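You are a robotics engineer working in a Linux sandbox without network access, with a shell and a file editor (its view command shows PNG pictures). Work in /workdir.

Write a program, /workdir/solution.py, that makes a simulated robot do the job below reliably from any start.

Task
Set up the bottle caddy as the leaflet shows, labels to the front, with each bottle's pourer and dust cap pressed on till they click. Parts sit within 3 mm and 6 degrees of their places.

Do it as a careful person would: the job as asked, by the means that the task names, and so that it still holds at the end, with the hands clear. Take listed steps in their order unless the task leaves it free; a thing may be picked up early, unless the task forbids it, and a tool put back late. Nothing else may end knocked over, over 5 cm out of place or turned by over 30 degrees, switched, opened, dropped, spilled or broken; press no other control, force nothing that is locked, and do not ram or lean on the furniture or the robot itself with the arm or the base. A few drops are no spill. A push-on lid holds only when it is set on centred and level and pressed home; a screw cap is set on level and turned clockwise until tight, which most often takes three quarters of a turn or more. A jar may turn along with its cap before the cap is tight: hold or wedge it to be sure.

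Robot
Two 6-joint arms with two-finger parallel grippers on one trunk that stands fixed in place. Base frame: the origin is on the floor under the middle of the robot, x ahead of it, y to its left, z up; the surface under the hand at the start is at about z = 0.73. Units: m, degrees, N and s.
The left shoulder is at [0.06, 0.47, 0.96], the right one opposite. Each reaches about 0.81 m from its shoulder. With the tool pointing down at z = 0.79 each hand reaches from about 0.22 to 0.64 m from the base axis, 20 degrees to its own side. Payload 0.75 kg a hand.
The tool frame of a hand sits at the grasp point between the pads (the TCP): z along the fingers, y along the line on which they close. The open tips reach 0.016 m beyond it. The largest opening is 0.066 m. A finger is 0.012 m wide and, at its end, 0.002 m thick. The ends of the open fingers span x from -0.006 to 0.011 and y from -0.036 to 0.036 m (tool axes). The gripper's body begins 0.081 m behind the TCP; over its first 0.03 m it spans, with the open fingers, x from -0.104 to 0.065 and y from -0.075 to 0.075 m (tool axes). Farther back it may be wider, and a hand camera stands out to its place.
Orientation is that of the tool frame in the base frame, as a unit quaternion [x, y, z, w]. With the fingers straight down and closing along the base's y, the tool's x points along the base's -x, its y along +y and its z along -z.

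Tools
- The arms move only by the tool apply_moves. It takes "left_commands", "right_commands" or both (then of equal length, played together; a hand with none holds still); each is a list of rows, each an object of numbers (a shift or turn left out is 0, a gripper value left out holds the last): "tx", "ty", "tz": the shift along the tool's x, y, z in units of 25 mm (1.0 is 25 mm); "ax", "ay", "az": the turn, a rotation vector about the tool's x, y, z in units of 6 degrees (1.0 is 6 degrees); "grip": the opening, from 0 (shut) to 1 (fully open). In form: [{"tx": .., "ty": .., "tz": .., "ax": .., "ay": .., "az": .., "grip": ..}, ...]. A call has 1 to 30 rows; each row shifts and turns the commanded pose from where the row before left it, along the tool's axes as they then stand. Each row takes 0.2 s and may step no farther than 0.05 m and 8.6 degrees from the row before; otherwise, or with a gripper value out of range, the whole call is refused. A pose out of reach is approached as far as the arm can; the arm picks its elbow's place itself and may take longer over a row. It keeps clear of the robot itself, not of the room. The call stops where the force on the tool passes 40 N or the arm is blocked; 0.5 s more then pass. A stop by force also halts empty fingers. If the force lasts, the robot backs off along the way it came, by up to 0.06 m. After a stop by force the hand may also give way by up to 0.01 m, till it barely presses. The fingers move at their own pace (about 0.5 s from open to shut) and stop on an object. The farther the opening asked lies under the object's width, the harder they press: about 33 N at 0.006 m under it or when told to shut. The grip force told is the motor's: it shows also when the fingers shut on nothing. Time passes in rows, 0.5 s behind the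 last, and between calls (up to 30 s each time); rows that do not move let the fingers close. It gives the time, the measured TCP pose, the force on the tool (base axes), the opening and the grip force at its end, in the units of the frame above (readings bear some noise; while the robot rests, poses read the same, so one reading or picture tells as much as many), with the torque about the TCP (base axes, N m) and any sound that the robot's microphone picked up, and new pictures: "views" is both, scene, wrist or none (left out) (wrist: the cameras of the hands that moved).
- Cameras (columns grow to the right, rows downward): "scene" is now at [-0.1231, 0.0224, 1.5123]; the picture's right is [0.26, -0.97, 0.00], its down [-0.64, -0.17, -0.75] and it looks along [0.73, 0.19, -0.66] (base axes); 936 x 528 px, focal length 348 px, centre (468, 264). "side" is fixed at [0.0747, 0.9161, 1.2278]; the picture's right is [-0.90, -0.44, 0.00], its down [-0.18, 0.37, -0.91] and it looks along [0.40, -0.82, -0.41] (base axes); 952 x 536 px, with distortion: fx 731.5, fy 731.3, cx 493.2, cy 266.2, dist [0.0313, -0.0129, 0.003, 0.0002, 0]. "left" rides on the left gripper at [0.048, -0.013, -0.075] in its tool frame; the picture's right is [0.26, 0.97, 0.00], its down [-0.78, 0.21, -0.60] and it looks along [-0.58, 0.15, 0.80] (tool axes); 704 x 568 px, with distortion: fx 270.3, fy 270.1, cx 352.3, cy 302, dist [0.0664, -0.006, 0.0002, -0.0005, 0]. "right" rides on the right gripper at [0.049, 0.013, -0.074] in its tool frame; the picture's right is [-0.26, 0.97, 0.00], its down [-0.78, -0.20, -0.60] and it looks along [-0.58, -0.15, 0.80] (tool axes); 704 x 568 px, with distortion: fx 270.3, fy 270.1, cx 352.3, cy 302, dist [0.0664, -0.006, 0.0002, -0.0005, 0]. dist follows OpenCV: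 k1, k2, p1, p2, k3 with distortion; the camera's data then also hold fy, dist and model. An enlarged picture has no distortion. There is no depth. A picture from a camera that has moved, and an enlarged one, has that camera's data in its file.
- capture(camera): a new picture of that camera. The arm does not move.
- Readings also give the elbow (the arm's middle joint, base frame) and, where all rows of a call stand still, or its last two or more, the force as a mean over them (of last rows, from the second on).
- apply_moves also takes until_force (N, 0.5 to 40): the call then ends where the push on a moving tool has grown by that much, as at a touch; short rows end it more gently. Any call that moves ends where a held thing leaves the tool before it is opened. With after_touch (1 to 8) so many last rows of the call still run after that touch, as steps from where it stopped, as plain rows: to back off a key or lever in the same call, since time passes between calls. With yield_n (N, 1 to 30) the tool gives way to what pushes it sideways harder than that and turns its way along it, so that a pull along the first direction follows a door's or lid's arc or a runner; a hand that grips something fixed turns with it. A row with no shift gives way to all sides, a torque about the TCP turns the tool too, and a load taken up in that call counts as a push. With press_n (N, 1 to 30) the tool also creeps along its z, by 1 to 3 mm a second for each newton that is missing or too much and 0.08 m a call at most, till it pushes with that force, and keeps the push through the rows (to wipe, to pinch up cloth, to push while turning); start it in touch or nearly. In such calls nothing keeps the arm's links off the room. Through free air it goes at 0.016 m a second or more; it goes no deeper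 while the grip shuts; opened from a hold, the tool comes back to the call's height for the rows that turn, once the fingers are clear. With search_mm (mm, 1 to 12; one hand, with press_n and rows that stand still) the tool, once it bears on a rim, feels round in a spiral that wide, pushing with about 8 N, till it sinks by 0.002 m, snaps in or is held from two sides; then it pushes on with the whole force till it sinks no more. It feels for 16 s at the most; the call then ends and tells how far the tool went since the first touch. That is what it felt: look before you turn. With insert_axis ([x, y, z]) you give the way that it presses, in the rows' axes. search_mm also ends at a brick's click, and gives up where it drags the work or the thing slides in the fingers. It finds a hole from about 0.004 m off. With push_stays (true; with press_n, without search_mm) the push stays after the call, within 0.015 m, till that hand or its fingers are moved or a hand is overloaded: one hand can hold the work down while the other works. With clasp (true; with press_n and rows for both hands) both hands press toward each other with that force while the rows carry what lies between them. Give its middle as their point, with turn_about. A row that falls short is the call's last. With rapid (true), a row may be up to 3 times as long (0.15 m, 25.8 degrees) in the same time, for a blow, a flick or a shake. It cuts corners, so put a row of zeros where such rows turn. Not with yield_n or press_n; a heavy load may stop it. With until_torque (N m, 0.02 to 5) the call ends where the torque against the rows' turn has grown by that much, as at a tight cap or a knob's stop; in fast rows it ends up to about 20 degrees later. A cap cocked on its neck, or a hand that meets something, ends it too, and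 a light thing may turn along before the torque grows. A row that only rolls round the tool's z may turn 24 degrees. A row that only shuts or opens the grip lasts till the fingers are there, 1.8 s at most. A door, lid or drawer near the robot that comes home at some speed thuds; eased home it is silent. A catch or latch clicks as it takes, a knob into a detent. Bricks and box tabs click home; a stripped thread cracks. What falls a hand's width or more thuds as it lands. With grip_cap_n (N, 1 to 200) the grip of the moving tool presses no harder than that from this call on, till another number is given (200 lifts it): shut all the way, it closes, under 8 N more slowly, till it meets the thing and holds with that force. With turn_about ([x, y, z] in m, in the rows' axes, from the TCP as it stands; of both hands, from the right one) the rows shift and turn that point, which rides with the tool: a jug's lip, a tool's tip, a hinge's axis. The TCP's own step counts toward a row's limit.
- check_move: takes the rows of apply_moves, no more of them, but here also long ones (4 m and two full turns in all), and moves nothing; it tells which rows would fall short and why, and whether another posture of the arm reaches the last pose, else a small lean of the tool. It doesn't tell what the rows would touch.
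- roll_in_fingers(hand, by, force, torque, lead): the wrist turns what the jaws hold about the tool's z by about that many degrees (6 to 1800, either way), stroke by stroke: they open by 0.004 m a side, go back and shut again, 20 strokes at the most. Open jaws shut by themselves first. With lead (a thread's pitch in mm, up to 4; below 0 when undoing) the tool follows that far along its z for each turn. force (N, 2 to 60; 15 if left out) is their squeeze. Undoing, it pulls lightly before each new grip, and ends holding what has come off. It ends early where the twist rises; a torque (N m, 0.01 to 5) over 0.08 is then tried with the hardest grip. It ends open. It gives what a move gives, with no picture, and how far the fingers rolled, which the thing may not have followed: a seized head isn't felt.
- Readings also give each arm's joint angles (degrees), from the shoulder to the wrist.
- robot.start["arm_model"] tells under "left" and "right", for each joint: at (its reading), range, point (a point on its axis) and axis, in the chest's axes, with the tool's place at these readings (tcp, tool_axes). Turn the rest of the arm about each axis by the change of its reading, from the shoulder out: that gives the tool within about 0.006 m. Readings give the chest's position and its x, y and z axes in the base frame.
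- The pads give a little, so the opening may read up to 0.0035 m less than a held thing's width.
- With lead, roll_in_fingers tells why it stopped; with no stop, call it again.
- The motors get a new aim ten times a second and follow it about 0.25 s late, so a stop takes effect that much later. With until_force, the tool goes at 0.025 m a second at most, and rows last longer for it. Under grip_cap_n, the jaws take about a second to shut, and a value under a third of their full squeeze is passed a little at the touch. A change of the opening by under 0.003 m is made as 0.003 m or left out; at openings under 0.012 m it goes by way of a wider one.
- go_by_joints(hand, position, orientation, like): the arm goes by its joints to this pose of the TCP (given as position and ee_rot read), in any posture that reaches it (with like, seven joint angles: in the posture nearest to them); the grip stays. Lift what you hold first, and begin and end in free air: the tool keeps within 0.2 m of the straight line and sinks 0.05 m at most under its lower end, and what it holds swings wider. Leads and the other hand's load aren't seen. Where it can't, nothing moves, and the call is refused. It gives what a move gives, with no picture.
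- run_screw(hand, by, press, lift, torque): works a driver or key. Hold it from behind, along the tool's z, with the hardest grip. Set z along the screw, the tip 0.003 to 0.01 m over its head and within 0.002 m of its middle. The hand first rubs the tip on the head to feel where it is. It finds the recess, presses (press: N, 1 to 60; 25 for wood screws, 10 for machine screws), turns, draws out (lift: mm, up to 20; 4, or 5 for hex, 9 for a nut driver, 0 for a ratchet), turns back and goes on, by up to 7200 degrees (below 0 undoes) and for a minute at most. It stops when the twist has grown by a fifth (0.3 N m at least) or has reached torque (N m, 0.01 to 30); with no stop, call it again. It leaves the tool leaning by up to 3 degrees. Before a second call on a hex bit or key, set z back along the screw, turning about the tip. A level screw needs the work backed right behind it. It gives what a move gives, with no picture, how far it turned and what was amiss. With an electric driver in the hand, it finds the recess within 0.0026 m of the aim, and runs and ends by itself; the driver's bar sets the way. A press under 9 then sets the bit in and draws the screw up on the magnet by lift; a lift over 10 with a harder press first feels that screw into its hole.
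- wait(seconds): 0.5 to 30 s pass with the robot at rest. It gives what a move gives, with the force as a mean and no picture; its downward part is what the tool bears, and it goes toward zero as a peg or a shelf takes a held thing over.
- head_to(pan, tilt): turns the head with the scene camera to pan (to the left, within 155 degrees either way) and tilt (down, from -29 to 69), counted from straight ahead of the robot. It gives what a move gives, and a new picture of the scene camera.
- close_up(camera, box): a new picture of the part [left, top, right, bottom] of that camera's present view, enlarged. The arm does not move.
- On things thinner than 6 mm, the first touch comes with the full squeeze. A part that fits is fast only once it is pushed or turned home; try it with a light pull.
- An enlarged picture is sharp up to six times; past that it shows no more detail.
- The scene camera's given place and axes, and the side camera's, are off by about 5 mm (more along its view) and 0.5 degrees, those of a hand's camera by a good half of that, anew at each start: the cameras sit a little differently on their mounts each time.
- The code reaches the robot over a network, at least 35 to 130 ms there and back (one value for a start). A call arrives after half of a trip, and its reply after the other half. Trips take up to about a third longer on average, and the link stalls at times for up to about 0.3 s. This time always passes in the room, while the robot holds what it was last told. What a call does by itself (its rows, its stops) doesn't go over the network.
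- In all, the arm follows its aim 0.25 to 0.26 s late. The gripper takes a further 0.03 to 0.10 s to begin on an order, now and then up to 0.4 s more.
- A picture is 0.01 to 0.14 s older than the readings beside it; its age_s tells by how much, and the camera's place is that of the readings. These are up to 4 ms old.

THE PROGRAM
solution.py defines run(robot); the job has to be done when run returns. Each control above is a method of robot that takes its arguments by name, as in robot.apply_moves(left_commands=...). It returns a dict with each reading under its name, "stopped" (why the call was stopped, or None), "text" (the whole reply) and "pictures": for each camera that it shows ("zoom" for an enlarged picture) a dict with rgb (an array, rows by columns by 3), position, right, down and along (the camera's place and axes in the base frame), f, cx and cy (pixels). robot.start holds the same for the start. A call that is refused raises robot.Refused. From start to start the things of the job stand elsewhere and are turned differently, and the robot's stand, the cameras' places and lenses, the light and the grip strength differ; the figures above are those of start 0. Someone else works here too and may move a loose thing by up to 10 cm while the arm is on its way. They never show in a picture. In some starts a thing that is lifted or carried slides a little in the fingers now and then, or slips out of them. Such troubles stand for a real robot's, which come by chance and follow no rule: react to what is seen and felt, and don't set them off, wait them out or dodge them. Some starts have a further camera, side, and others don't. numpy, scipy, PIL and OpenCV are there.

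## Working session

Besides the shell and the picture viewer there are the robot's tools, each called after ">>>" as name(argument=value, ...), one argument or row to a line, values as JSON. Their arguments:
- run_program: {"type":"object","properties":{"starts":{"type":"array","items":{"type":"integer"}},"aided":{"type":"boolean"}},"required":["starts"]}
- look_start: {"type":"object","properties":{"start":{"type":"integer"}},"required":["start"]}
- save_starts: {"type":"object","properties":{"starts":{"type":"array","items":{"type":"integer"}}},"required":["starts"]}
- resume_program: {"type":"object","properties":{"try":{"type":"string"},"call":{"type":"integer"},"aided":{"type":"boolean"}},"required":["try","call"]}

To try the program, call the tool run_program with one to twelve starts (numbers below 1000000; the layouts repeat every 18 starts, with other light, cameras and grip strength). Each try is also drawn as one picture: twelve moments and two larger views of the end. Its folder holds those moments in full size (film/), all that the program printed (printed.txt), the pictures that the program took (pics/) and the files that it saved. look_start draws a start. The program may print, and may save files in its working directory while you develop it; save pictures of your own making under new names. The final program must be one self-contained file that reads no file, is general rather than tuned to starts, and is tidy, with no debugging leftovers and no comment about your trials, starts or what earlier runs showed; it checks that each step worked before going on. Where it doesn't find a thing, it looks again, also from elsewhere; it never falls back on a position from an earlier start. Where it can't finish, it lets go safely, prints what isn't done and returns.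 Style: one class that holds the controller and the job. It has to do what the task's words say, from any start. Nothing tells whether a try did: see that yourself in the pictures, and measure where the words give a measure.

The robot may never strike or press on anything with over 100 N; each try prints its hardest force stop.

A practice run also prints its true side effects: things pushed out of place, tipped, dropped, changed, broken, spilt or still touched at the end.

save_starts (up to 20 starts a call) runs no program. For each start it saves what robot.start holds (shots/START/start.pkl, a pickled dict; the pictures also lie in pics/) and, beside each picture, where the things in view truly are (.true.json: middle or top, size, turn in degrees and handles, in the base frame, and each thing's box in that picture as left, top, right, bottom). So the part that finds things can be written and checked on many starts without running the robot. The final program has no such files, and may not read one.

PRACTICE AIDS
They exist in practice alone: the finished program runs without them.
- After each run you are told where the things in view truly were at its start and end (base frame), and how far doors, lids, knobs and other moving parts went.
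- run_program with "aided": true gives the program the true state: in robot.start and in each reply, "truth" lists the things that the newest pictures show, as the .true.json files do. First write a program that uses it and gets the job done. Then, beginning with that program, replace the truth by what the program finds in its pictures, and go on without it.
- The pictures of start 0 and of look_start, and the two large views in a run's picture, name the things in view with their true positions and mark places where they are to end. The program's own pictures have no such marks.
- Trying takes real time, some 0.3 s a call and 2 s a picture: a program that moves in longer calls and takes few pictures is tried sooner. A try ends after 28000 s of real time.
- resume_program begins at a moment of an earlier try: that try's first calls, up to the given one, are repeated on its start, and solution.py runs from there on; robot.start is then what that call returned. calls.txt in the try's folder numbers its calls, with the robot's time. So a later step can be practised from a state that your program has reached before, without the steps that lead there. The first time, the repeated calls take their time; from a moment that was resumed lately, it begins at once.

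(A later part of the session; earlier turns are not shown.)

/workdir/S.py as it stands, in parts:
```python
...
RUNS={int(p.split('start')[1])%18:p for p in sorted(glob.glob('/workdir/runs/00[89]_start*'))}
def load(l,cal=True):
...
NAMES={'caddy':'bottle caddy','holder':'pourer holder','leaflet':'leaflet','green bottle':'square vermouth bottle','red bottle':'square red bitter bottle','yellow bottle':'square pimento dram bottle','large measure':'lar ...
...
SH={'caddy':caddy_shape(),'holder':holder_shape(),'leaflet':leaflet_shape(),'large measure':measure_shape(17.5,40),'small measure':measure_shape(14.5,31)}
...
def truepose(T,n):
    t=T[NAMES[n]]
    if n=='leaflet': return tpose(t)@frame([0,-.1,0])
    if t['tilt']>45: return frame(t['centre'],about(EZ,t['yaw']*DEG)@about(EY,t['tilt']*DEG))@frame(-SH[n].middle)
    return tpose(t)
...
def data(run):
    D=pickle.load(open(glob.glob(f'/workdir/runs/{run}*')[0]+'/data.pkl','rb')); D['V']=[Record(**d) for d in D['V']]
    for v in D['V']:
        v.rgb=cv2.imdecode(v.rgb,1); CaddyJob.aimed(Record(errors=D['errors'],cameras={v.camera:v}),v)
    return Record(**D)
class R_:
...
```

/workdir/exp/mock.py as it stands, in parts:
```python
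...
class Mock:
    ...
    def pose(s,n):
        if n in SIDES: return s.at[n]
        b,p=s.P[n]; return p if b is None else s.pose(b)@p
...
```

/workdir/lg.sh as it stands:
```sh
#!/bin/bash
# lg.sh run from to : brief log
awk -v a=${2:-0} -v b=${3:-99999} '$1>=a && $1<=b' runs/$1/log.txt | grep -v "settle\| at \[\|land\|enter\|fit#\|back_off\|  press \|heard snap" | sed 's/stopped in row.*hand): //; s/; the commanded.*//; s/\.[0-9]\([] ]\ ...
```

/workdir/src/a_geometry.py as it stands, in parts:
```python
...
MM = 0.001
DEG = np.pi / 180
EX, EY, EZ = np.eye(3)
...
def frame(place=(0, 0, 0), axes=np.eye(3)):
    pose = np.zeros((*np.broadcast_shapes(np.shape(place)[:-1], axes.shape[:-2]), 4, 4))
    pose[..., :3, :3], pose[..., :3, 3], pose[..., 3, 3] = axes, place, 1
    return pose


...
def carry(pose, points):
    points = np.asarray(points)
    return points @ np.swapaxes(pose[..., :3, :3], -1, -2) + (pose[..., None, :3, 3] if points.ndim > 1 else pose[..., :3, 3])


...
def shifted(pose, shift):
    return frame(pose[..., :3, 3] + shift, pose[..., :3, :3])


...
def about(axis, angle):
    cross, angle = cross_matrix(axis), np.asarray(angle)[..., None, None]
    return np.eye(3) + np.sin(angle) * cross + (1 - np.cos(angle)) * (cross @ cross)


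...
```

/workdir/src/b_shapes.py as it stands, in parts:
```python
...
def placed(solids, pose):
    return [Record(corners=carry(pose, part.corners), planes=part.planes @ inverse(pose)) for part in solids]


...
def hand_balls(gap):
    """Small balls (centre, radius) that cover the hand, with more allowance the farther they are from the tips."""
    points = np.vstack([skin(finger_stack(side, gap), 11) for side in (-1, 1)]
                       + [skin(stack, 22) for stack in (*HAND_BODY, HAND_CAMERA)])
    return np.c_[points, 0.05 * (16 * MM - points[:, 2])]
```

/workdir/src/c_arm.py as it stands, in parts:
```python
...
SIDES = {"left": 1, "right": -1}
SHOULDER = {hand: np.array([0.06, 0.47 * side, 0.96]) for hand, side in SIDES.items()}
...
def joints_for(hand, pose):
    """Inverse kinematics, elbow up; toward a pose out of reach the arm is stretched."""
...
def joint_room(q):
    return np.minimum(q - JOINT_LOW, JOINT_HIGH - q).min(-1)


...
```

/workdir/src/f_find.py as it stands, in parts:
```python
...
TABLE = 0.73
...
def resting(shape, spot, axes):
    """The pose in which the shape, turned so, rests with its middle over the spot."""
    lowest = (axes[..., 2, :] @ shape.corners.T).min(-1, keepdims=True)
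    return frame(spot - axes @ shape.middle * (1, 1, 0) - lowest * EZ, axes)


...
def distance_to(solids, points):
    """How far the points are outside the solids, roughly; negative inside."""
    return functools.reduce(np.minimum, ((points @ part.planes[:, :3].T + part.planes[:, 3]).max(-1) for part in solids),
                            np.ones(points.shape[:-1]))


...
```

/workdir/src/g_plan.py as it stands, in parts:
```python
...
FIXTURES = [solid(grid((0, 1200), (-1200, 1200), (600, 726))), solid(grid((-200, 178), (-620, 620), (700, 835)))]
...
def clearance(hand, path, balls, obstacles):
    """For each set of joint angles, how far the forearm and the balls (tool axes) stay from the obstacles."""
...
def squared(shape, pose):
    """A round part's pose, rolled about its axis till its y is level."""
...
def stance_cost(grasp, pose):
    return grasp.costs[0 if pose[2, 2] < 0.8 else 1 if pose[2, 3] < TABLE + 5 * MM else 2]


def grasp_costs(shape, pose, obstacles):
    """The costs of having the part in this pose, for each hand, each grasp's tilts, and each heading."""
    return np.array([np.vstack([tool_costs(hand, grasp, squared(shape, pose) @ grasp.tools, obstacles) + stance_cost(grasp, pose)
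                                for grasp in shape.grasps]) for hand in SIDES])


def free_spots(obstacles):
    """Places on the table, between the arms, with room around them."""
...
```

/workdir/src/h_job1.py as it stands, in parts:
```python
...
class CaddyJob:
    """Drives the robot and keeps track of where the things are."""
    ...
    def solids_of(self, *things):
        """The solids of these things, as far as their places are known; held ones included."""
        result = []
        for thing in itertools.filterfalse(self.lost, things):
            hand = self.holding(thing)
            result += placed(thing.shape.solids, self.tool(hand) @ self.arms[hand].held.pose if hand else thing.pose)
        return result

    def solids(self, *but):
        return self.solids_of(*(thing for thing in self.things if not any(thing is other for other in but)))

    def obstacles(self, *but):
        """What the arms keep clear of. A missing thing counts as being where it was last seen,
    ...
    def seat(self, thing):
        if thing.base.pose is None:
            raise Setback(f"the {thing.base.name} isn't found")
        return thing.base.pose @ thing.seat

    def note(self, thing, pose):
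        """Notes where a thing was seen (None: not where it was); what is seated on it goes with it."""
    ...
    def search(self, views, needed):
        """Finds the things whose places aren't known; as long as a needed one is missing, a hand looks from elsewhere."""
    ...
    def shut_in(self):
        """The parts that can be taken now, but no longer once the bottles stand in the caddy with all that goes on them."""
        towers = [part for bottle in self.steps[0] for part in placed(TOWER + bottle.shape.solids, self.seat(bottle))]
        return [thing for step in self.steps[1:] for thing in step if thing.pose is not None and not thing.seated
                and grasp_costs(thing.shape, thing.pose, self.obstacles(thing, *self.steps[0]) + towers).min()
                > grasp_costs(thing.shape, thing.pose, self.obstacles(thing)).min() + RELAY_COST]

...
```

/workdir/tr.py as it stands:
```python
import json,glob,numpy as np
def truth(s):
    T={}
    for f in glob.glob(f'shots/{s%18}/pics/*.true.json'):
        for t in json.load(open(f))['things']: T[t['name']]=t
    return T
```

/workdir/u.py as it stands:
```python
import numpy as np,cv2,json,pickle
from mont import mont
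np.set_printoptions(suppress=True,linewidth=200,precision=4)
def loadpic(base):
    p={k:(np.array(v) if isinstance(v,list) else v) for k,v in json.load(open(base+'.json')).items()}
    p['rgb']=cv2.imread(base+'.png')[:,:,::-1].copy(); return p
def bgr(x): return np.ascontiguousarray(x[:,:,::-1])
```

```bash
cd /workdir && for r in 161 162 164 166 167 163; do echo "== $r"; ./lg.sh 021_start$r 104 | grep -B1 "DROP\|SETBACK\|find\|fallen" | grep -v "^--" | cut -c1-125 | head -40; done
```

```text
== 161
 122   311 set_down left
 123   316  ** DROP yellow bottle tilted [585 124 780]
 126   321  !! SETBACK dropped
 146   369 fallen? green bottle case 0 [570 316 730] 4 views
 159   426 fallen? green bottle case 1 [566 192 730] 4 views
 172   483 fallen? green bottle case 2 [478 448 730] 4 views
 172   483 find green bottle #..170 2 [569 359 766] tilt 103 m 0.52 t 0.37 unread TRUE [-6 46 0] tilt 90 age 0
 185   535 fallen? yellow bottle case 3 [566 188 730] 4 views
 200   592 fallen? yellow bottle case 4 [478 448 730] 4 views
 213   647 fallen? yellow bottle case 5 [582 194 730] 4 views
 213   647 find yellow bottle #..177 2 [560 158 748] tilt 71 m 0.44 t 0.41  TRUE [-3 3 1] tilt 72 age 0
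 223   686 set_down left
 254   752 fallen? green bottle case 6 [570 316 730] 4 views
 267   811 fallen? green bottle case 7 [630 168 730] 4 views
 280   862 fallen? green bottle case 8 [478 448 730] 4 views
 293   911 fallen? green bottle case 9 [569 359 730] 4 views
 293   911 find green bottle #..208 1 [572 355 759] tilt 103 m 0.48 t 0.52 unread TRUE [-10 50 7] tilt 90 age 0
 304   951 insert right
 341  1023 fallen? green bottle case 10 [574 316 730] 4 views
 354  1083 fallen? green bottle case 11 [630 168 730] 4 views
 367  1138 fallen? green bottle case 12 [482 452 730] 4 views
 367  1138 find green bottle #..238 1 [559 375 778] tilt 105 m 0.50 t 0.53 unread TRUE [4 29 -9] tilt 90 age 0
 440  1245   wiggle [1 -2 15] F [17 -26 -9] gap 23.80
 465  1302 fallen? green bottle case 13 [574 316 730] 4 views
 478  1363 fallen? green bottle case 14 [630 168 730] 4 views
 491  1418 fallen? green bottle case 15 [478 448 730] 4 views
 491  1418 find green bottle #..268 1 [571 362 761] tilt 102 m 0.52 t 0.53 unread TRUE [-6 44 4] tilt 90 age 0
 491  1418 pick green bottle
 491  1418  !! SETBACK no grip brings the green bottle to its place
 507  1471 fallen? green bottle case 16 [574 316 730] 4 views
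 520  1531 fallen? green bottle case 17 [630 168 730] 4 views
 535  1589 fallen? green bottle case 18 [474 448 730] 4 views
 535  1589 find green bottle #..287 1 [550 364 783] tilt 117 m 0.48 t 0.55 unread TRUE [-1 30 -0] tilt 90 age 0
 535  1589 pick green bottle
 535  1589  !! SETBACK no grip brings the green bottle to its place
 551  1646 fallen? green bottle case 19 [570 312 730] 4 views
 564  1706 fallen? green bottle case 20 [630 168 730] 4 views
 577  1760 fallen? green bottle case 21 [478 448 730] 4 views
 590  1812 fallen? green bottle case 22 [550 364 730] 4 views
 590  1812 find green bottle #..309 1 [573 367 761] tilt 107 m 0.45 t 0.64 unread TRUE [-16 36 10] tilt 90 age 0
== 162
 106   303 find red bottle #..144 1 [444 416 729] tilt 0 m 0.57 t 0.90  TRUE [-0 0 0] tilt 0 age 0
 170   399 insert left
 171   404  ** DROP red bottle tilted [453 445 780]
 174   408  !! SETBACK dropped
 196   459 fallen? red bottle case 0 [406 392 730] 4 views
 211   520 fallen? red bottle case 1 [436 381 730] 4 views
 211   520 find red bottle #..204 2 [428 438 752] tilt 90 m 0.47 t 0.63  TRUE [0 -1 0] tilt 90 age 0
 220   559 insert left
 225   574  !! SETBACK the red bottle can't be brought there as it is held
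 294   696  >> stopped the held thing left the tool
 294   696  !! SETBACK the left arm stopped: the held thing left the tool
 318   755 fallen? red bottle case 2 [294 112 730] 4 views
 318   755 find red bottle #..291 1 [327 148 752] tilt 90 m 0.52 t 0.38  TRUE [-2 1 0] tilt 90 age 0
 395   905 set_down right
 395   905  ** DROP yellow pourer at lift [485 -83 799]
 398   909  !! SETBACK dropped
 418   962 fallen? yellow pourer case 3 [506 -80 730] 4 views
 418   962 find yellow pourer #..357 1 [481 -89 746] tilt 37 m 0.54 t 0.96  TRUE [-1 0 2] tilt 36 age 0
 499  1115 insert right
 499  1115  ** DROP red pourer at lift [601 -94 797]
 502  1118  !! SETBACK dropped
 522  1172 fallen? red pourer case 4 [618 -108 730] 4 views
 522  1172 find red pourer #..422 1 [605 -89 748] tilt 36 m 0.68 t 0.87  TRUE [-2 -0 -0] tilt 36 age 0
== 164
 138   345 insert right
 139   350  ** DROP yellow bottle tilted [362 8 777]
 142   354  !! SETBACK dropped
 164   411 fallen? yellow bottle case 0 [438 -28 730] 4 views
 179   478 fallen? yellow bottle case 1 [423 -12 730] 4 views
 179   478 find yellow bottle #..180 2 [381 -18 750] tilt 76 m 0.49 t 0.53  TRUE [-2 -3 0] tilt 77 age 0
 252   624  >> stopped the held thing left the tool
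 252   624  !! SETBACK the right arm stopped: the held thing left the tool
 272   677 fallen? yellow bottle case 2 [326 16 730] 4 views
 272   677 find yellow bottle #..252 1 [373 6 751] tilt 90 m 0.49 t 0.64  TRUE [-2 -3 1] tilt 90 age 0
 666  1295 insert right
 666  1295  ** DROP red cap at lift [433 -346 772]
 669  1299  !! SETBACK dropped
 691  1352 fallen? red cap case 3 [418 -360 730] 4 views
 691  1352 find red cap #..499 1 [424 -349 738] tilt 90 m 0.84 t 0.99  TRUE [-3 -3 -1] tilt 90 age 0
 745  1448 insert right
 745  1448  ** DROP yellow cap at lift [500 -336 767]
 748  1452  !! SETBACK dropped
 770  1504 fallen? yellow cap case 4 [506 -340 730] 4 views
 770  1504 find yellow cap #..543 1 [500 -337 731] tilt 0 m 0.78 t 0.99  TRUE [-3 -3 -1] tilt 0 age 0
== 166
 114   305 set_down left
 114   305  ** DROP large measure at lift [612 85 756]
 117   309  !! SETBACK dropped
 141   380 fallen? large measure case 0 [670 180 730] 4 views
 141   380 find large measure #..161 1 [662 158 747] tilt 90 m 0.72 t 0.68  TRUE [-5 1 0] tilt 90 age 0
 425   824 insert left
 425   824  ** DROP yellow pourer at lift [439 -84 798]
 428   828  !! SETBACK dropped
 453   892 fallen? yellow pourer case 1 [446 -84 730] 4 views
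 453   892 find yellow pourer #..345 1 [440 -84 735] tilt 0 m 0.53 t 0.85  TRUE [-3 1 3] tilt 0 age 0
 596  1124 pick red cap
 602  1135  !! SETBACK the red cap isn't where it was
 609  1145 find red cap #..479 1 [275 -42 728] tilt 0 m 0.68 t 0.99  TRUE [-4 0 1] tilt 0 age 0
 829  1474 pick large measure
 833  1485  !! SETBACK the large measure needs another grip
 838  1495 pick large measure
 838  1495  !! SETBACK no grip brings the large measure to its place
 841  1495 pick large measure
 841  1495  !! SETBACK no grip brings the large measure to its place
 844  1495 pick large measure
 844  1495  !! SETBACK no grip brings the large measure to its place
 847  1495 pick large measure
 847  1495  !! SETBACK no grip brings the large measure to its place
 850  1495 pick large measure
 850  1495  !! SETBACK no grip brings the large measure to its place
 853  1495 pick large measure
 853  1495  !! SETBACK no grip brings the large measure to its place
 856  1495 pick large measure
 856  1495  !! SETBACK no grip brings the large measure to its place
== 167
 107   304 find green bottle #..140 1 [519 394 730] tilt 0 m 0.52 t 0.72  TRUE [-2 -3 -0] tilt 0 age 0
 230   496 insert left
 231   501  ** DROP green bottle tilted [522 362 780]
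 234   505  !! SETBACK dropped
 256   556 fallen? green bottle case 0 [478 428 730] 4 views
 271   616 fallen? green bottle case 1 [490 568 730] 4 views
 286   672 fallen? green bottle case 2 [518 433 730] 4 views
 286   672 find green bottle #..247 0 NONE TRUE [476 447 753] tilt 90 age 0
 343   854 fallen? green bottle case 3 [478 428 730] 4 views
 358   911 fallen? green bottle case 4 [490 568 730] 4 views
 371   961 fallen? green bottle case 5 [518 433 730] 4 views
 371   961 find green bottle #..454 2 [507 393 748] tilt 87 m 0.44 t 0.85  TRUE [-2 -3 1] tilt 90 age 0
 399  1034 pick green bottle
 405  1047  !! SETBACK the green bottle isn't where it was
 430  1115 fallen? green bottle case 6 [258 104 730] 4 views
 449  1189 fallen? green bottle case 7 [255 45 730] 4 views
 449  1189 find green bottle #..502 2 [227 142 749] tilt 90 m 0.52 t 0.54  TRUE [-3 -2 2] tilt 90 age 0
 529  1347 set_down right
 529  1347  ** DROP green pourer at lift [496 -194 802]
 532  1351  !! SETBACK dropped
 554  1406 fallen? green pourer case 8 [506 -188 730] 4 views
 554  1406 find green pourer #..568 1 [497 -200 749] tilt 45 m 0.62 t 0.89  TRUE [-3 -1 -0] tilt 44 age 0
 802  1800 insert right
 802  1800  ** DROP yellow cap at lift [635 -267 763]
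 805  1804  !! SETBACK dropped
 827  1862 fallen? yellow cap case 9 [638 -268 730] 4 views
 827  1862 find yellow cap #..733 1 [634 -266 751] tilt 180 m 0.75 t 0.99  TRUE [-3 -3 3] tilt 0 age 0
== 163
 105   302 find green bottle #..147 1 [645 316 728] tilt 0 m 0.61 t 0.74  TRUE [4 0 1] tilt 0 age 0
 122   330 insert left
 123   335  ** DROP yellow bottle tilted [567 253 776]
 126   339  !! SETBACK dropped
 148   392 fallen? yellow bottle case 0 [530 316 730] 4 views
 148   392 find yellow bottle #..179 1 [554 279 749] tilt 90 m 0.51 t 0.64  TRUE [5 1 3] tilt 90 age 0
 161   448 fallen? small measure case 1 [490 372 730] 4 views
 161   448 find small measure #..181 1 [475 362 730] tilt 0 m 0.70 t 0.98  TRUE [4 1 -0] tilt 0 age 0
 207   543  shut 29.30 33.20
 207   543  !! SETBACK the fingers missed the yellow bottle
 357   774 set_down right
 358   776  ** DROP green pourer 10/15 [388 -72 801]
 361   781  !! SETBACK dropped
 383   839 fallen? green pourer case 2 [346 -104 730] 4 views
 383   839 find green pourer #..313 1 [364 -92 738] tilt 68 m 0.61 t 0.92  TRUE [4 0 -3] tilt 71 age 0
 513  1053 pick green cap
 518  1063  !! SETBACK the green cap isn't where it was
 524  1072 find green cap #..426 1 [658 -272 728] tilt 0 m 0.74 t 0.99  TRUE [1 2 2] tilt 0 age 0
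 647  1272 insert right
 647  1272  ** DROP red cap at lift [319 -266 771]
 650  1276  !! SETBACK dropped
 672  1329 fallen? red cap case 3 [354 -252 730] 4 views
 672  1329 find red cap #..515 1 [343 -241 739] tilt 87 m 0.81 t 0.99  TRUE [4 0 -3] tilt 90 age 0
```

```bash
cd /workdir && awk '$1>=211 && $1<=296' runs/021_start162/log.txt | grep -v "settle\|land" | cut -c1-170 | tail -32; echo; awk '$1>=179 && $1<=253' runs/021_start164/log.txt | grep -v "settle\|land\|enter" | cut -c1-170 | tail -20
```

```text
 235   599   fit#230 check_hold red bottle [-2.5 1.9 -1.1 0.6 0.9 -0.2] m 0.47 t 0.90 s 0.79 true-fit [-3.3 3.1 2.7] yaw 3 tilt 4
 235   599   fit#231 check_hold red bottle [-10.7 10.7 -5.5 6.1 6.3 0.8] m 0.56 t 0.90 s 0.79 true-fit [-1.0 0.4 6.8] yaw 2 tilt 4
 246   613   fit#232 set_down red bottle [-3.1 2.6 -0.3 -0.0 0.0 -0.4] m 0.54 t 0.90 s 1.00 true-fit [-0.9 0.4 0.3] yaw 3 tilt 0
 246   613   fit#233 set_down red bottle [-3.7 3.4 -0.4 -0.0 -0.0 -3.3] m 0.58 t 0.88 s 1.00 true-fit [-0.3 -0.4 0.4] yaw 6 tilt 0
 250   619 pick yellow bottle
 254   628  fit#248 pick yellow bottle [-0.1 -1.5 -0.3 0.0 0.0 -1.6] m 0.52 t 0.75 s 1.00 true-fit [-0.5 0.7 0.2] yaw 1 tilt 0
 254   628  fit#249 pick yellow bottle [-0.0 -1.7 -0.3 0.0 0.0 -1.9] m 0.52 t 0.74 s 1.00 true-fit [-0.5 0.9 0.2] yaw 1 tilt 0
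 258   635  shut 26.70 33.50
 259   638 insert left
 263   649  fit#250 check_hold yellow bottle [-0.6 0.7 0.1 0.3 0.3 0.6] m 0.57 t 0.80 s 0.92 true-fit [-0.8 -1.8 1.2] yaw 1 tilt 1
 263   649  fit#251 check_hold yellow bottle [-0.1 0.7 -0.3 0.2 0.2 0.7] m 0.56 t 0.81 s 0.92 true-fit [-1.3 -1.9 1.6] yaw 1 tilt 1
 263   649  fit#252 check_hold yellow bottle [1.2 1.2 0.3 0.4 -0.2 -0.0] m 0.57 t 0.83 s 0.92 true-fit [-2.0 -2.2 1.0] yaw 2 tilt 1
 263   649  fit#253 line_up caddy [-0.5 -0.6 -0.0 0.0 -0.0 -0.1] m 0.65 t 0.97 s 0.78 true-fit [-0.5 0.8 0.2] yaw 0 tilt 0
 263   649  fit#254 line_up caddy [-0.6 -0.6 0.1 0.0 -0.0 -0.1] m 0.64 t 0.97 s 0.78 true-fit [-0.4 0.9 0.1] yaw 0 tilt 0
 263   649  enter left
 270   657   enter [0.5 -0.1 26.6] F [4.6 -3.3 3.3] gap 26.70
 271   659   enter [0.6 -0.3 23.8] F [2.0 -2.0 2.2] gap 26.70
 272   660   enter [-0.3 0.1 21.5] F [3.8 -3.9 3.7] gap 26.70
 273   661   enter [-0.4 1.5 17.8] F [-0.2 0.4 2.2] gap 26.70
 274   662   enter [-0.1 1.1 15.8] F [3.6 -1.7 4.5] gap 26.70
 280   670  fit#255 inspect caddy [-0.1 0.1 0.5 0.0 -0.0 0.0] m 0.63 t 0.98 s 0.80 true-fit [-0.4 0.7 -0.3] yaw 0 tilt 0
 280   670  fit#256 inspect caddy [1.0 1.4 -0.2 0.0 -0.0 0.0] m 0.70 t 0.98 s 0.74 true-fit [-1.4 -0.6 0.4] yaw 0 tilt 0
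 280   670  fit#257 inspect yellow bottle [0.1 -0.7 0.1 0.0 -0.0 0.5] m 0.62 t 0.82 s 0.95 true-fit [-0.6 -0.7 -0.4] yaw -0 tilt 0
 280   670  fit#258 inspect yellow bottle [-0.1 -1.1 0.2 -0.0 -0.0 -0.1] m 0.64 t 0.82 s 0.95 true-fit [-0.4 -0.3 -0.4] yaw 0 tilt 0
 284   676 pick red bottle
 288   684  fit#273 pick red bottle [-0.4 0.9 -0.4 0.0 -0.0 -3.4] m 0.58 t 0.95 s 1.00 true-fit [-0.5 -0.5 0.7] yaw 7 tilt 0
 288   684  fit#274 pick red bottle [-0.5 1.0 -0.5 0.0 0.0 -3.9] m 0.59 t 0.95 s 1.00 true-fit [-0.3 -0.6 0.8] yaw 7 tilt 0
 292   690  shut 26.70 33.30
 293   693 insert left
 294   696  >> stopped stopped in row 8 (left hand): the held thing left the tool; the commanded pose is now the measured one
 294   696  !! SETBACK the left arm stopped: stopped in row 8 (left hand): the held thing left the tool; the commanded pose is now the measured one
 294   696 back_off

 217   566  shut 45.60 31.60
 218   571 set_down right
 221   577  fit#209 check_hold yellow bottle [0.1 -0.3 -0.1 -0.2 0.1 0.6] m 0.35 t 0.98 s 1.00 true-fit [2.4 -4.4 -0.5] yaw -1 tilt 1
 221   577  fit#210 check_hold yellow bottle [5.6 -1.5 0.4 -0.1 -0.3 0.5] m 0.73 t 0.98 s 1.00 true-fit [-2.7 -3.1 -1.0] yaw -0 tilt 1
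 221   577  fit#211 check_hold yellow bottle [6.8 -2.0 0.7 -0.2 -0.5 0.6] m 0.79 t 0.98 s 1.00 true-fit [-3.7 -2.8 -1.3] yaw -1 tilt 1
 224   579  fit#212 check_hold yellow bottle [0.1 -0.3 0.0 -0.1 -0.0 0.5] m 0.42 t 0.98 s 1.00 true-fit [1.7 -4.1 -0.9] yaw -1 tilt 1
 224   579  fit#213 check_hold yellow bottle [2.6 -1.1 -0.2 -0.1 0.5 0.6] m 0.62 t 0.98 s 1.00 true-fit [-1.4 -3.3 -0.6] yaw -1 tilt 1
 224   579  fit#214 check_hold yellow bottle [6.5 -1.8 1.1 -0.1 -0.4 0.7] m 0.80 t 0.98 s 1.00 true-fit [-4.3 -2.5 -1.9] yaw -1 tilt 1
 224   579  fit#215 check_hold yellow bottle [0.3 -0.0 0.3 0.0 -0.1 0.3] m 0.76 t 0.98 s 1.00 true-fit [-3.7 -2.7 -1.4] yaw -1 tilt 1
 224   579  fit#216 check_hold yellow bottle [0.9 -0.3 0.7 0.0 -0.1 0.2] m 0.80 t 0.98 s 1.00 true-fit [-4.3 -2.5 -1.9] yaw -1 tilt 1
 224   579  fit#217 check_hold yellow bottle [4.0 -1.0 0.7 -0.4 -1.8 0.4] m 0.78 t 0.97 s 1.00 true-fit [-5.5 -2.2 -1.8] yaw -1 tilt 1
 238   597  fit#218 set_down yellow bottle [2.1 1.5 -0.2 0.0 0.0 -0.9] m 0.71 t 0.71 s 0.91 true-fit [-5.1 -2.5 0.2] yaw 1 tilt 0
 238   597  fit#219 set_down yellow bottle [2.1 1.6 -0.2 -0.0 0.0 -0.7] m 0.72 t 0.71 s 0.91 true-fit [-5.1 -2.6 0.2] yaw 1 tilt 0
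 242   604 pick yellow bottle
 246   613  fit#234 pick yellow bottle [-3.3 1.3 -0.3 -0.0 0.0 1.4] m 0.59 t 0.80 s 1.00 true-fit [-1.8 -3.7 0.5] yaw -0 tilt 0
 246   613  fit#235 pick yellow bottle [-3.4 1.3 -0.3 -0.0 0.0 1.4] m 0.58 t 0.80 s 1.00 true-fit [-1.7 -3.8 0.5] yaw -1 tilt 0
 251   620  shut 25.90 31.80
 252   624  >> stopped stopped in row 12 (right hand): the held thing left the tool; the commanded pose is now the measured one
 252   624  !! SETBACK the right arm stopped: stopped in row 12 (right hand): the held thing left the tool; the commanded pose is now the measured one
 252   624 back_off
```

```bash
cd /workdir && cat > exp/sl.py <<'E'
import glob,re,numpy as np
rows=[]
for f in sorted(glob.glob('runs/0*/log.txt')):
    if int(f[5:8])<14: continue
    L=open(f).read().split('\n'); cur=None; n=0
    for i,l in enumerate(L):
        w=l.split()
        if len(w)>3 and w[2]=='pick': cur=dict(run=f[5:-8],name=w[4],call=int(w[0]),slip=0)
        if cur and len(w)>3 and w[2]=='settle' and 'gap' not in cur: cur['tilt']=float(w[-3]); cur['miss']=re.search(r'\[(.*?)\]',l).group(1)
        if cur and len(w)>3 and w[3]=='pick' and 'true-fit' in l and 'gap' not in cur: cur['tf']=re.search(r'true-fit \[(.*?)\]',l).group(1)
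        if cur and len(w)>3 and w[2]=='shut' and 'gap' not in cur: cur['gap']=float(w[3]); cur['F']=float(w[4]); cur['t']=w[1]; n+=1; cur['n']=n; rows.append(cur)
        if '>> stopped' in l and 'left the tool' in l: cur['slip']=re.search(r'row (\d+)',l).group(1)+' +%ds'%(int(w[1])-int(cur['t']))
B=[r for r in rows if r['name']=='bottle' and r['gap']<35]
print(len(rows),len(B),len({r['run'] for r in rows}))
for r in rows:
    if r['slip']: print(r)
import collections
for key,fn in(('tilt',lambda r:round(r['tilt']/9)*9),('gap',lambda r:round(r['gap']*2.5)/2.5),('F',lambda r:round(r['F']/3)*3),('n',lambda r:r['n'])):
    c=collections.defaultdict(lambda:[0,0])
    for r in B: c[fn(r)][0]+=1; c[fn(r)][1]+=bool(r['slip'])
    print(key,{k:tuple(v) for k,v in sorted(c.items())})
E
python3 exp/sl.py
```

```text
714 217 50
{'run': '016_start136', 'name': 'bottle', 'call': 120, 'slip': '7 +6s', 'tf': '-2.0 4.0 -0.3', 'tilt': 27.0, 'miss': '0.1 0.2 0.5', 'gap': 26.0, 'F': 26.6, 't': '362', 'n': 1}
{'run': '017_start141', 'name': 'bottle', 'call': 137, 'slip': '12 +3s', 'tf': '-2.4 0.7 0.3', 'tilt': 45.0, 'miss': '-0.4 -0.1 -1.7', 'gap': 26.6, 'F': 29.5, 't': '375', 'n': 2}
{'run': '019_start136', 'name': 'bottle', 'call': 366, 'slip': '12 +4s', 'tf': '4.9 0.8 -4.3', 'tilt': -19.0, 'miss': '0.5 0.2 0.9', 'gap': 46.8, 'F': 26.4, 't': '1063', 'n': 5}
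{'run': '019_start136', 'name': 'bottle', 'call': 458, 'slip': '8 +3s', 'tf': '0.6 1.8 -0.4', 'tilt': -9.0, 'miss': '0.6 0.4 -0.6', 'gap': 26.7, 'F': 26.0, 't': '1258', 'n': 8}
{'run': '019_start141', 'name': 'bottle', 'call': 219, 'slip': '9 +7s', 'tf': '-1.3 1.2 0.7', 'tilt': 0.0, 'miss': '-0.4 0.6 1.0', 'gap': 26.6, 'F': 28.8, 't': '614', 'n': 3}
{'run': '019_start141', 'name': 'bottle', 'call': 316, 'slip': '9 +3s', 'tf': '-1.2 2.0 -0.8', 'tilt': 36.0, 'miss': '-0.0 0.2 -0.6', 'gap': 26.3, 'F': 28.8, 't': '900', 'n': 4}
{'run': '020_start141', 'name': 'bottle', 'call': 102, 'slip': '10 +3s', 'tf': '-4.5 3.9 0.6', 'tilt': 9.0, 'miss': '-0.3 -0.2 -0.0', 'gap': 25.9, 'F': 29.1, 't': '297', 'n': 1}
{'run': '021_start162', 'name': 'bottle', 'call': 284, 'slip': '8 +6s', 'tf': '-0.3 -0.6 0.8', 'tilt': -0.0, 'miss': '-0.0 0.3 -0.6', 'gap': 26.7, 'F': 33.3, 't': '690', 'n': 5}
{'run': '021_start164', 'name': 'bottle', 'call': 242, 'slip': '12 +4s', 'tf': '-1.7 -3.8 0.5', 'tilt': 27.0, 'miss': '-0.1 0.3 -1.3', 'gap': 25.9, 'F': 31.8, 't': '620', 'n': 5}
tilt {-63: (3, 0), -54: (6, 0), -45: (2, 0), -36: (7, 0), -27: (5, 0), -18: (4, 0), -9: (2, 1), 0: (34, 2), 9: (23, 1), 18: (38, 0), 27: (45, 2), 36: (31, 1), 45: (16, 1), 54: (1, 0)}
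gap {0.0: (7, 0), 24.0: (1, 0), 24.8: (1, 0), 25.2: (2, 0), 25.6: (4, 0), 26.0: (62, 3), 26.4: (55, 3), 26.8: (60, 2), 27.2: (22, 0), 28.0: (2, 0), 29.2: (1, 0)}
F {15: (2, 0), 21: (3, 0), 24: (23, 0), 27: (37, 2), 30: (38, 4), 33: (114, 2)}
n {1: (41, 2), 2: (48, 1), 3: (47, 1), 4: (32, 1), 5: (19, 2), 6: (8, 0), 7: (5, 0), 8: (6, 1), 9: (4, 0), 10: (3, 0), 11: (3, 0), 12: (1, 0)}
```

```bash
cd /workdir && cat exp/mc.py; cat > exp/mv.py <<'E'
from S import *
import re
for f in sorted(glob.glob('runs/0*/log.txt')):
    if int(f[5:8])<13: continue
    L=open(f).read().split('\n'); last={}; dropped=set(); pend=None; npick=0
    R=None
    for l in L:
        w=l.split()
        if len(w)>4 and w[3]=='DROP': dropped.add(w[4]+' '+w[5])
        if len(w)>3 and w[2]=='pick': npick+=1
        m=re.search(r"the (.*) isn't where it was",l)
        if m and m.group(1): pend=(m.group(1),int(w[0]))
        m=re.search(r"find (.*?) #",l)
        if m and pend and m.group(1)==pend[0] and 'NONE' not in l:
            R=R or R_(f[5:-8]); n,c=pend; pend=None
            st=[s for s in getattr(R,'states',[]) if s['call']<c]
            if not st: continue
            T=st[-1]['things']; a=T[n]['pose']; b=np.array([float(x) for x in re.search(r'\[(.*?)\]',l).group(1).split()])*MM
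            if a is None: continue
            d={k:distance_to(placed(SH[k].solids,t['pose']),np.r_[b[:2],.74]) for k,t in T.items() if k!=n and t['pose'] is not None}
            k=min(d,key=d.get)
            print(f[5:-8],'pick',npick,n,'D'*(n in dropped),(a[:2,3]/MM).round(),((b-a[:3,3])[:2]/MM).round(),round(np.linalg.norm((b-a[:3,3])[:2])/MM),'nearest',k,round(d[k]/MM))
E
./py exp/mv.py
```

```text
# planner Monte Carlo: mc.py mode n seed   (mode: moved | fallen)
from S import *
import sys,time
mode,n,rng=sys.argv[1],int(sys.argv[2]),np.random.default_rng(int(sys.argv[3]))
start=pickle.load(open('/workdir/shots/0/start.pkl','rb')); TS={l:pickle.load(open(RUNS[l]+'/data.pkl','rb'))['T'] for l in range(18)}
stat={}
for i in range(n):
    l=rng.integers(18); j=CaddyJob(Record(start=start)); P={k:truepose(TS[l],k) for k in NAMES}
    for t in j.things: j.note(t,P[t.name])
    order=j.steps[0][::-1]+j.steps[1]+j.steps[2]+j.steps[3]; k=rng.integers(11); t=order[k]
    if mode=='moved' and t.shape.kind=='pourer': continue
    for u in order[:k]: j.note(u,j.seat(u))
    ob=j.obstacles(t)[2:]
    for _ in range(300):
        if mode=='moved':
            a=about(EZ,rng.uniform(-.5,.5))@t.pose[:3,:3]; near=carry(t.pose,t.shape.middle)+rng.uniform(.05,.1)*about(EZ,rng.uniform(0,7))[0]
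        else:
            a=about(EZ,rng.uniform(0,7))@about(EY,np.pi/2)@about(EZ,rng.integers(4)*np.pi/2); s=rng.random(); near=t.pose[:3,3]*(1-s)+s*j.seat(t)[:3,3]+rng.normal(size=3)*.04
        p=resting(t.shape,np.r_[near[:2],TABLE],a); c=carry(p,np.vstack([t.shape.corners*k+t.shape.middle*(1-k) for k in np.linspace(0,1,9)]))
        if c[:,0].min()>.22 and min((np.c_[c,np.ones(len(c))]@o.planes.T).max(1).min() for o in ob)>(15 if mode=='moved' else 1)*MM: break
    gap=min((np.c_[c,np.ones(len(c))]@o.planes.T).max(1).min() for o in ob); p0=p; seat=j.seat(t); t0=time.time()
    for legs in range(1,8):
        L=next(transfers(t.shape,p,[seat],j.obstacles(t)),None)
        if L is None or L.stop is seat: break
        p=nudged(L.stop,np.r_[rng.normal(size=2)*3*MM,0,0,0,rng.normal()*3*DEG])
    r='none' if L is None else legs; key=t.shape.kind+('L' if p0[2,2]<.5 else ''); stat.setdefault(key,[]).append(r)
    if L is None or legs>3: print(l,t.name,r,legs,(carry(p0,t.shape.middle)[:2]/MM).round(),'axis',p0[:3,2].round(1),'gap %.0f'%(gap/MM),'%.1fs'%(time.time()-t0),flush=True)
import collections
for k,v in sorted(stat.items()): print(k,len(v),dict(collections.Counter(v)))
015_start108 pick 1 green bottle  [605. 473.] [ 2. -0.] 2 nearest yellow bottle 97
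015_start108 pick 4 caddy  [449. 142.] [1. 1.] 2 nearest red bottle 13
015_start108 pick 5 green bottle  [607. 473.] [1. 1.] 2 nearest leaflet 161
015_start108 pick 17 small measure  [615. 150.] [-15.  60.] 62 nearest caddy 50
015_start109 pick 13 small measure  [496. 358.] [-80. -19.] 82 nearest caddy 171
015_start109 pick 16 caddy  [519.  16.] [-1. -0.] 1 nearest red bottle 11
015_start112 pick 18 large measure  [ 332. -122.] [-1.  0.] 1 nearest holder 85
015_start113 pick 4 caddy  [477.  34.] [ 0. -0.] 0 nearest red bottle 11
015_start113 pick 11 green cap  [302. 123.] [ 10. -66.] 67 nearest caddy 120Traceback (most recent call last):
  File "/workdir/exp/mv.py", line 15, in <module>
    R=R or R_(f[5:-8]); n,c=pend; pend=None
           ~~^^^^^^^^^
  File "/workdir/S.py", line 89, in __init__
    s.__dict__.update(pickle.load(open(glob.glob(f'/workdir/runs/{run}')[0]+'/data.pkl','rb'))); s.c={}
                                  ~~~~^^^^^^^^^^^^^^^^^^^^^^^^^^^^^^^^^^^^^^^^^^^^^^^^^^^^^^^
FileNotFoundError: [Errno 2] No such file or directory: '/workdir/runs/015_start116/data.pkl'
```

```bash
cd /workdir && sed -i 's/if int(f\[5:8\])<13: continue/if int(f[5:8])<15 or not glob.glob(f[:-7]+"data.pkl"): continue/; s/^            print(f\[5:-8\]/            if np.linalg.norm((b-a[:3,3])[:2])>.015: print(f[5:-8]/' exp/mv.py && ./py exp/mv.py; ./py exp/mc.py moved 250 5
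```

```text
015_start108 pick 17 small measure  [615. 150.] [-15.  60.] 62 nearest caddy 50
015_start109 pick 13 small measure  [496. 358.] [-80. -19.] 82 nearest caddy 171
015_start113 pick 11 green cap  [302. 123.] [ 10. -66.] 67 nearest caddy 120
016_start122 pick 9 green cap  [263.  -2.] [-24.  36.] 44 nearest small measure 123
016_start125 pick 10 green cap  [393.   6.] [-57. -69.] 89 nearest small measure 54
016_start138 pick 13 yellow cap  [403.  15.] [-46.   4.] 46 nearest red cap 34
017_start145 pick 9 red bottle D [497. 104.] [  0. -19.] 19 nearest caddy -11
017_start148 pick 17 yellow cap  [633. -93.] [-43. -74.] 85 nearest holder 79
017_start149 pick 1 small measure  [587.  17.] [62. 63.] 89 nearest leaflet 25
019_start141 pick 8 green bottle D [392.   2.] [-88.  -3.] 88 nearest yellow bottle 84
019_start141 pick 21 red cap  [ 334. -207.] [-93.  22.] 96 nearest holder 143
019_start151 pick 7 yellow bottle D [604. 233.] [-300.   15.] 300 nearest large measure 254
019_start151 pick 15 green cap  [425.  68.] [74. 35.] 82 nearest caddy 26
019_start152 pick 6 yellow bottle D [ 327. -271.] [-38. 403.] 404 nearest green bottle -9
020_start156 pick 12 green cap  [ 607. -218.] [-13.  86.] 87 nearest leaflet 46
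020_start157 pick 11 red cap  [ 332. -290.] [-44. -27.] 52 nearest holder 110
020_start158 pick 15 large measure  [302.  -4.] [-79.   0.] 79 nearest holder 245
021_start160 pick 13 green cap D [363. -76.] [-49. -77.] 91 nearest yellow cap 87
021_start161 pick 11 green bottle  [288. 316.] [ 141. -313.] 344 nearest caddy 91
021_start163 pick 11 green cap  [ 628. -221.] [ 30. -51.] 59 nearest yellow cap 76
021_start166 pick 14 red cap  [300.   3.] [-25. -45.] 52 nearest holder 130
021_start167 pick 6 green bottle D [256.  46.] [-29.  97.] 101 nearest caddy 199
7 green cap none 1 [ 759. -195.] axis [0. 0. 1.] gap 116 0.0s
16 green cap none 1 [ 736. -209.] axis [0. 0. 1.] gap 37 0.0s
4 yellow cap none 1 [720. -99.] axis [0. 0. 1.] gap 21 0.0s
5 green cap none 1 [ 746. -256.] axis [0. 0. 1.] gap 62 0.0s
7 green cap none 1 [ 738. -222.] axis [0. 0. 1.] gap 97 0.0s
10 green cap none 1 [ 561. -100.] axis [0. 0. 1.] gap 26 0.0s
13 small measure none 1 [ 599. -145.] axis [0. 0. 1.] gap 24 0.0s
4 yellow cap none 1 [ 696. -109.] axis [0. 0. 1.] gap 32 0.0s
4 large measure none 1 [617.  23.] axis [0. 0. 1.] gap 23 0.0s
bottle 64 {2: 10, 1: 54}
cap 51 {2: 16, 'none': 7, 1: 28}
capL 17 {1: 14, 2: 3}
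measure 42 {1: 25, 2: 15, 'none': 2}
```

```bash
cd /workdir && cat > exp/mc2.py <<'E'
# mc2.py mode n seed : how far from feasible are the no-grip cases
from S import *
import sys,time,collections
mode,n,rng=sys.argv[1],int(sys.argv[2]),np.random.default_rng(int(sys.argv[3]))
start=pickle.load(open('/workdir/shots/0/start.pkl','rb')); TS={l:pickle.load(open(RUNS[l]+'/data.pkl','rb'))['T'] for l in range(18)}
j=CaddyJob(Record(start=start)); cases=[]; tot=0
for i in range(n):
    l=rng.integers(18); P={k:truepose(TS[l],k) for k in NAMES}; j.span=[0,0]
    for t in j.things: t.seated=False
    for t in j.things: j.note(t,P[t.name])
    for o in j.shut_in(): j.note(o,frame(free_spots(j.obstacles())[0]))
    order=sorted(j.steps[0],key=lambda t:j.seat(t)[1,3])+j.steps[1]+j.steps[2]+j.steps[3]; k=rng.integers(6,11) if mode=='moved' else rng.integers(3); t=order[k]
    for u in order[:k]: j.note(u,j.seat(u))
    ob=j.solids(t)
    for _ in range(300):
        if mode=='moved':
            a=about(EZ,rng.uniform(-.5,.5))@t.pose[:3,:3]; near=carry(t.pose,t.shape.middle)+rng.uniform(.04,.1)*about(EZ,rng.uniform(0,7))[0]
        else:
            a=about(EZ,rng.uniform(0,7))@about(EY,np.pi/2)@about(EZ,rng.integers(4)*np.pi/2); s=max(0,rng.uniform(-1,1)); near=t.pose[:3,3]*(1-s)+s*j.seat(t)[:3,3]+rng.normal(size=3)*.02+.05*a[:,2]
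        p=resting(t.shape,np.r_[near[:2],TABLE],a); c=carry(p,np.vstack([t.shape.corners*k+t.shape.middle*(1-k) for k in np.linspace(0,1,9)]))
        gap=distance_to(ob,c).min()
        if c[:,0].min()>.21 and gap>(12 if mode=='moved' else 1)*MM: break
    ob=j.obstacles(t); tot+=1
    if np.isfinite(grasp_costs(t.shape,p,ob).min()): continue
    out=[]
    for lim in(0,-10*DEG):
        best=(-1,)
        for h in SIDES:
            for g in t.shape.grasps:
                if not np.isfinite(stance_cost(g,p)): continue
                T=(squared(t.shape,p)@g.tools)[:,::g.stride].reshape(-1,4,4); T=T[(abs(T[:,2,1])<.45)&(T[:,2,2]<-.05)]
                lo,hi=joints_for(h,T),joints_for(h,shifted(T,g.up)); ok=(np.minimum(joint_room(lo),joint_room(hi))>lim)&(abs(hi-lo).max(1)<35*DEG)
                if not ok.any(): continue
                c=np.minimum(*(clearance(h,q[ok],hand_balls(g.opening),ob) for q in(lo,hi))); b=c.argmax()
                if c[b]>best[0]:
                    qs=[lo[ok][b],hi[ok][b]]; who={u.name:clearance(h,qs,hand_balls(g.opening),j.solids_of(u)).min() for u in j.things if u is not t}; who['table']=clearance(h,qs,hand_balls(g.opening),FIXTURES).min(); who['side']=clearance(h,qs,hand_balls(g.opening),ob[-4:]).min()
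                    B=hand_balls(g.opening); part={'arm':B[:0],'finger':B[B[:,2]>-.06],'body':B[B[:,2]<=-.06]}; part={k:clearance(h,qs,v,ob).min()-1e-6*(k=='arm') for k,v in part.items()}
                    best=(c[b],h[0],min(who,key=who.get),min(part,key=part.get))
        out.append('unreached' if best[0]==-1 else '%.0f %s %s/%s'%(best[0]/MM,*best[1:]))
    m=carry(p,t.shape.middle); cases.append((l,t.name,p,{u.name:u.pose for u in j.things}))
    print(l,t.name+'L'*int(p[2,2]<.5),(m[:2]/MM).round(),'r%.0f'%(min(np.linalg.norm((m-s)[:2]) for s in SHOULDER.values())/MM),'gap %.0f'%(gap/MM),out,flush=True)
print(len(cases),'of',tot); pickle.dump(cases,open(f'/tmp/{mode}.pkl','wb'))
E
./py exp/mc2.py moved 600 1
```

```text
16 green cap [ 718. -299.] r680 gap 95 ['-12 r side/body', '-10 r side/finger']
16 green cap [ 658. -293.] r624 gap 64 ['-6 r side/finger', '-5 r side/finger']
16 red capL [ 461. -302.] r435 gap 82 ['-5 r side/finger', '-5 r side/finger']
2 red capL [ 482. -428.] r425 gap 65 ['-5 r side/finger', '-5 r side/finger']
4 small measure [592. 231.] r583 gap 21 ['-4 l green bottle/body', '1 l red bottle/body']
3 yellow capL [ 505. -342.] r463 gap 140 ['-6 r side/finger', '-6 r side/finger']
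7 green cap [ 760. -178.] r758 gap 99 ['unreached', 'unreached']
14 green capL [ 624. -401.] r568 gap 80 ['-5 r side/finger', '-5 r side/finger']
4 yellow cap [ 721. -106.] r755 gap 28 ['unreached', '-15 r table/body']
4 small measure [616. 198.] r619 gap 34 ['-1 l green bottle/body', '0 l green cap/arm']
2 green cap [ 789. -339.] r741 gap 95 ['unreached', '9 r table/finger']
4 green capL [ 659. -150.] r679 gap 46 ['-0 r table/finger', '0 r holder/body']
14 yellow capL [ 444. -406.] r390 gap 116 ['-6 r side/finger', '-6 r side/finger']
9 yellow cap [ 547. -488.] r487 gap 164 ['-8 r side/finger', '-8 r side/finger']
2 green cap [ 762. -272.] r730 gap 33 ['unreached', '9 r table/body']
14 yellow capL [ 434. -409.] r379 gap 121 ['-8 r side/finger', '-8 r side/finger']
14 yellow capL [ 401. -406.] r347 gap 118 ['-5 r side/finger', '-5 r side/finger']
12 red capL [ 428. -353.] r387 gap 103 ['-11 r side/finger', '-11 r side/finger']
11 green cap [ 719. -194.] r715 gap 82 ['unreached', '9 r table/finger']
0 green cap [ 670. -271.] r641 gap 142 ['-14 r side/finger', '-12 r side/finger']
5 green cap [ 766. -280.] r732 gap 103 ['unreached', '7 r side/body']
11 green cap [ 778. -182.] r774 gap 93 ['unreached', 'unreached']
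12 yellow capL [ 617. -368.] r566 gap 102 ['-16 r side/finger', '-14 r side/finger']
7 green cap [ 713. -164.] r721 gap 75 ['unreached', '0 r holder/body']
7 green cap [ 743. -119.] r768 gap 40 ['unreached', 'unreached']
14 green capL [ 695. -379.] r641 gap 63 ['-0 r table/finger', '4 r table/finger']
15 green cap [ 650. -374.] r598 gap 116 ['-10 r side/finger', '-10 r side/finger']
16 green cap [ 768. -225.] r749 gap 56 ['unreached', '9 r table/finger']
16 red capL [ 438. -306.] r412 gap 87 ['-6 r side/finger', '-6 r side/finger']
3 green capL [ 716. -210.] r705 gap 27 ['unreached', '-6 r leaflet/finger']
7 green cap [ 666. -103.] r709 gap 27 ['-14 r holder/body', '9 r table/finger']
11 red cap [ 693. -307.] r654 gap 84 ['-7 r side/finger', '-7 r side/finger']
8 green cap [ 608. -484.] r549 gap 137 ['-9 r side/finger', '-9 r side/finger']
2 large measure [712. 335.] r666 gap 116 ['-14 l side/finger', '-14 l side/finger']
2 green cap [ 813. -308.] r770 gap 61 ['unreached', 'unreached']
8 green cap [ 619. -486.] r559 gap 137 ['-10 r side/finger', '-10 r side/finger']
14 green capL [ 708. -363.] r657 gap 47 ['-0 r table/finger', '-0 r table/finger']
11 red cap [ 648. -142.] r674 gap 20 ['-0 r caddy/finger', '-0 r caddy/finger']
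38 of 600
```

```bash
cd /workdir && cat > exp/t1.py <<'E'
from S import *
start=pickle.load(open('/workdir/shots/0/start.pkl','rb'))
m=start['arm_model']['right']
print([ (j['at'],j['range']) for j in (m['joints'] if isinstance(m,dict) else m)])
j=CaddyJob(Record(start=start))
for l,n,p,P in pickle.load(open('/tmp/moved.pkl','rb')):
    j.span=[0,0]
    for t in j.things: t.seated=False
    P[n]=p
    for t in j.things: j.note(t,P[t.name])
    t=next(t for t in j.things if t.name==n); ob=j.obstacles(t)
    if np.isfinite(grasp_costs(t.shape,p,ob).min()): continue
    best=[]
    for h in SIDES:
        for g in t.shape.grasps:
            if not np.isfinite(stance_cost(g,p)): continue
            T=(squared(t.shape,p)@g.tools).reshape(-1,4,4); T=T[(abs(T[:,2,1])<.45)&(T[:,2,2]<-.05)]
            lo,hi=joints_for(h,T),joints_for(h,shifted(T,g.up)); room=np.minimum(joint_room(lo),joint_room(hi))
            c=np.minimum(*(clearance(h,q,hand_balls(g.opening),ob) for q in(lo,hi))); room[(c<-2*MM)|(lo[:,2]<13*DEG)]=-9
            b=room.argmax(); best.append((room[b]/DEG,c[b]/MM,list((lo[b]/DEG).round().astype(int).tolist()),np.arccos(-T[b,2,2])/DEG))
    b=max(best); print(l,n+'L'*int(p[2,2]<.5),(p[:2,3]/MM).round(),*(['room %.0f clear %.0f'%b[:2],b[2],'lean %.0f'%b[3]] if b[0]>-90 else ['-']))
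E
./py exp/t1.py
```

```text
Traceback (most recent call last):
  File "/workdir/exp/t1.py", line 4, in <module>
    print([ (j['at'],j['range']) for j in (m['joints'] if isinstance(m,dict) else m)])
                                           ~^^^^^^^^^^
KeyError: 'joints'
```

```bash
cd /workdir && sed -i "4s/.*/print(__import__('re').findall(r\"range.: (\\\\[.*?\\\\])\",str(m)))/" exp/t1.py && ./py exp/t1.py
```

```text
['[[-175.0, 175.0]']
4 small measure [592. 231.] room -2 clear 1 [-24, 63, 42, 0, 74, -54] lean 0
7 green cap [ 760. -178.] room -15 clear 5 [21, 79, 29, 23, 20, -27] lean 54
4 yellow cap [ 721. -106.] room -10 clear 9 [28, 76, 34, 5, 15, -5] lean 54
4 small measure [616. 198.] room 2 clear -2 [-21, 63, 46, -17, 61, -119] lean 18
2 green cap [ 789. -339.] room -6 clear 9 [13, 72, 43, -43, 16, 50] lean 54
4 green capL [ 671. -152.] room 3 clear -1 [35, 63, 60, -59, 28, 100] lean 47
2 green cap [ 762. -272.] room -4 clear 9 [12, 70, 48, 57, 18, -67] lean 54
11 green cap [ 719. -194.] room -0 clear 9 [21, 66, 50, 20, 20, 155] lean 45
5 green cap [ 766. -280.] room -5 clear 3 [19, 71, 46, -56, 19, 66] lean 54
11 green cap [ 778. -182.] -
7 green cap [ 713. -164.] room -2 clear 0 [24, 68, 47, 13, 21, 164] lean 45
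7 green cap [ 743. -119.] -
16 green cap [ 768. -225.] room -8 clear 9 [20, 74, 39, -18, 14, 21] lean 54
3 green capL [ 727. -214.] -
7 green cap [ 666. -103.] room -1 clear -0 [35, 67, 49, -35, 25, 47] lean 45
2 green cap [ 813. -308.] -
11 red cap [ 648. -142.] room 3 clear -0 [21, 63, 59, 54, 33, 101] lean 45
```

```bash
cd /workdir && python3 -c "
import pickle
m=pickle.load(open('shots/0/start.pkl','rb'))['arm_model']['right']; print(m['range'], m['at'])"; cat > exp/t2.py <<'E'
from S import *
Q=[]
for f in sorted(glob.glob('runs/02[01]*/data.pkl')):
    L=pickle.load(open(f,'rb'))['log']
    for n,k,o in L:
        for h in SIDES:
            key=[x for x in o if x.startswith(h) and 'joint' in x]
            if key: Q.append(o[key[0]])
Q=np.array(Q); print(Q.min(0),Q.max(0))
E
./py exp/t2.py
```

```text
[[-175.0, 175.0], [-104.0, 70.0], [0.0, 0.0], [2.0, 178.0], [-175.0, 175.0], [-105.0, 126.0], [-175.0, 175.0]] [62.34, 31.08, 0.0, 42.9, 0.01, 106.84, 62.27]
[ -40.2  -31.3    0.    39.1 -135.8   15.4 -164. ] [ 84.2  66.    0.  144.5 105.5 115.2 169.9]
```

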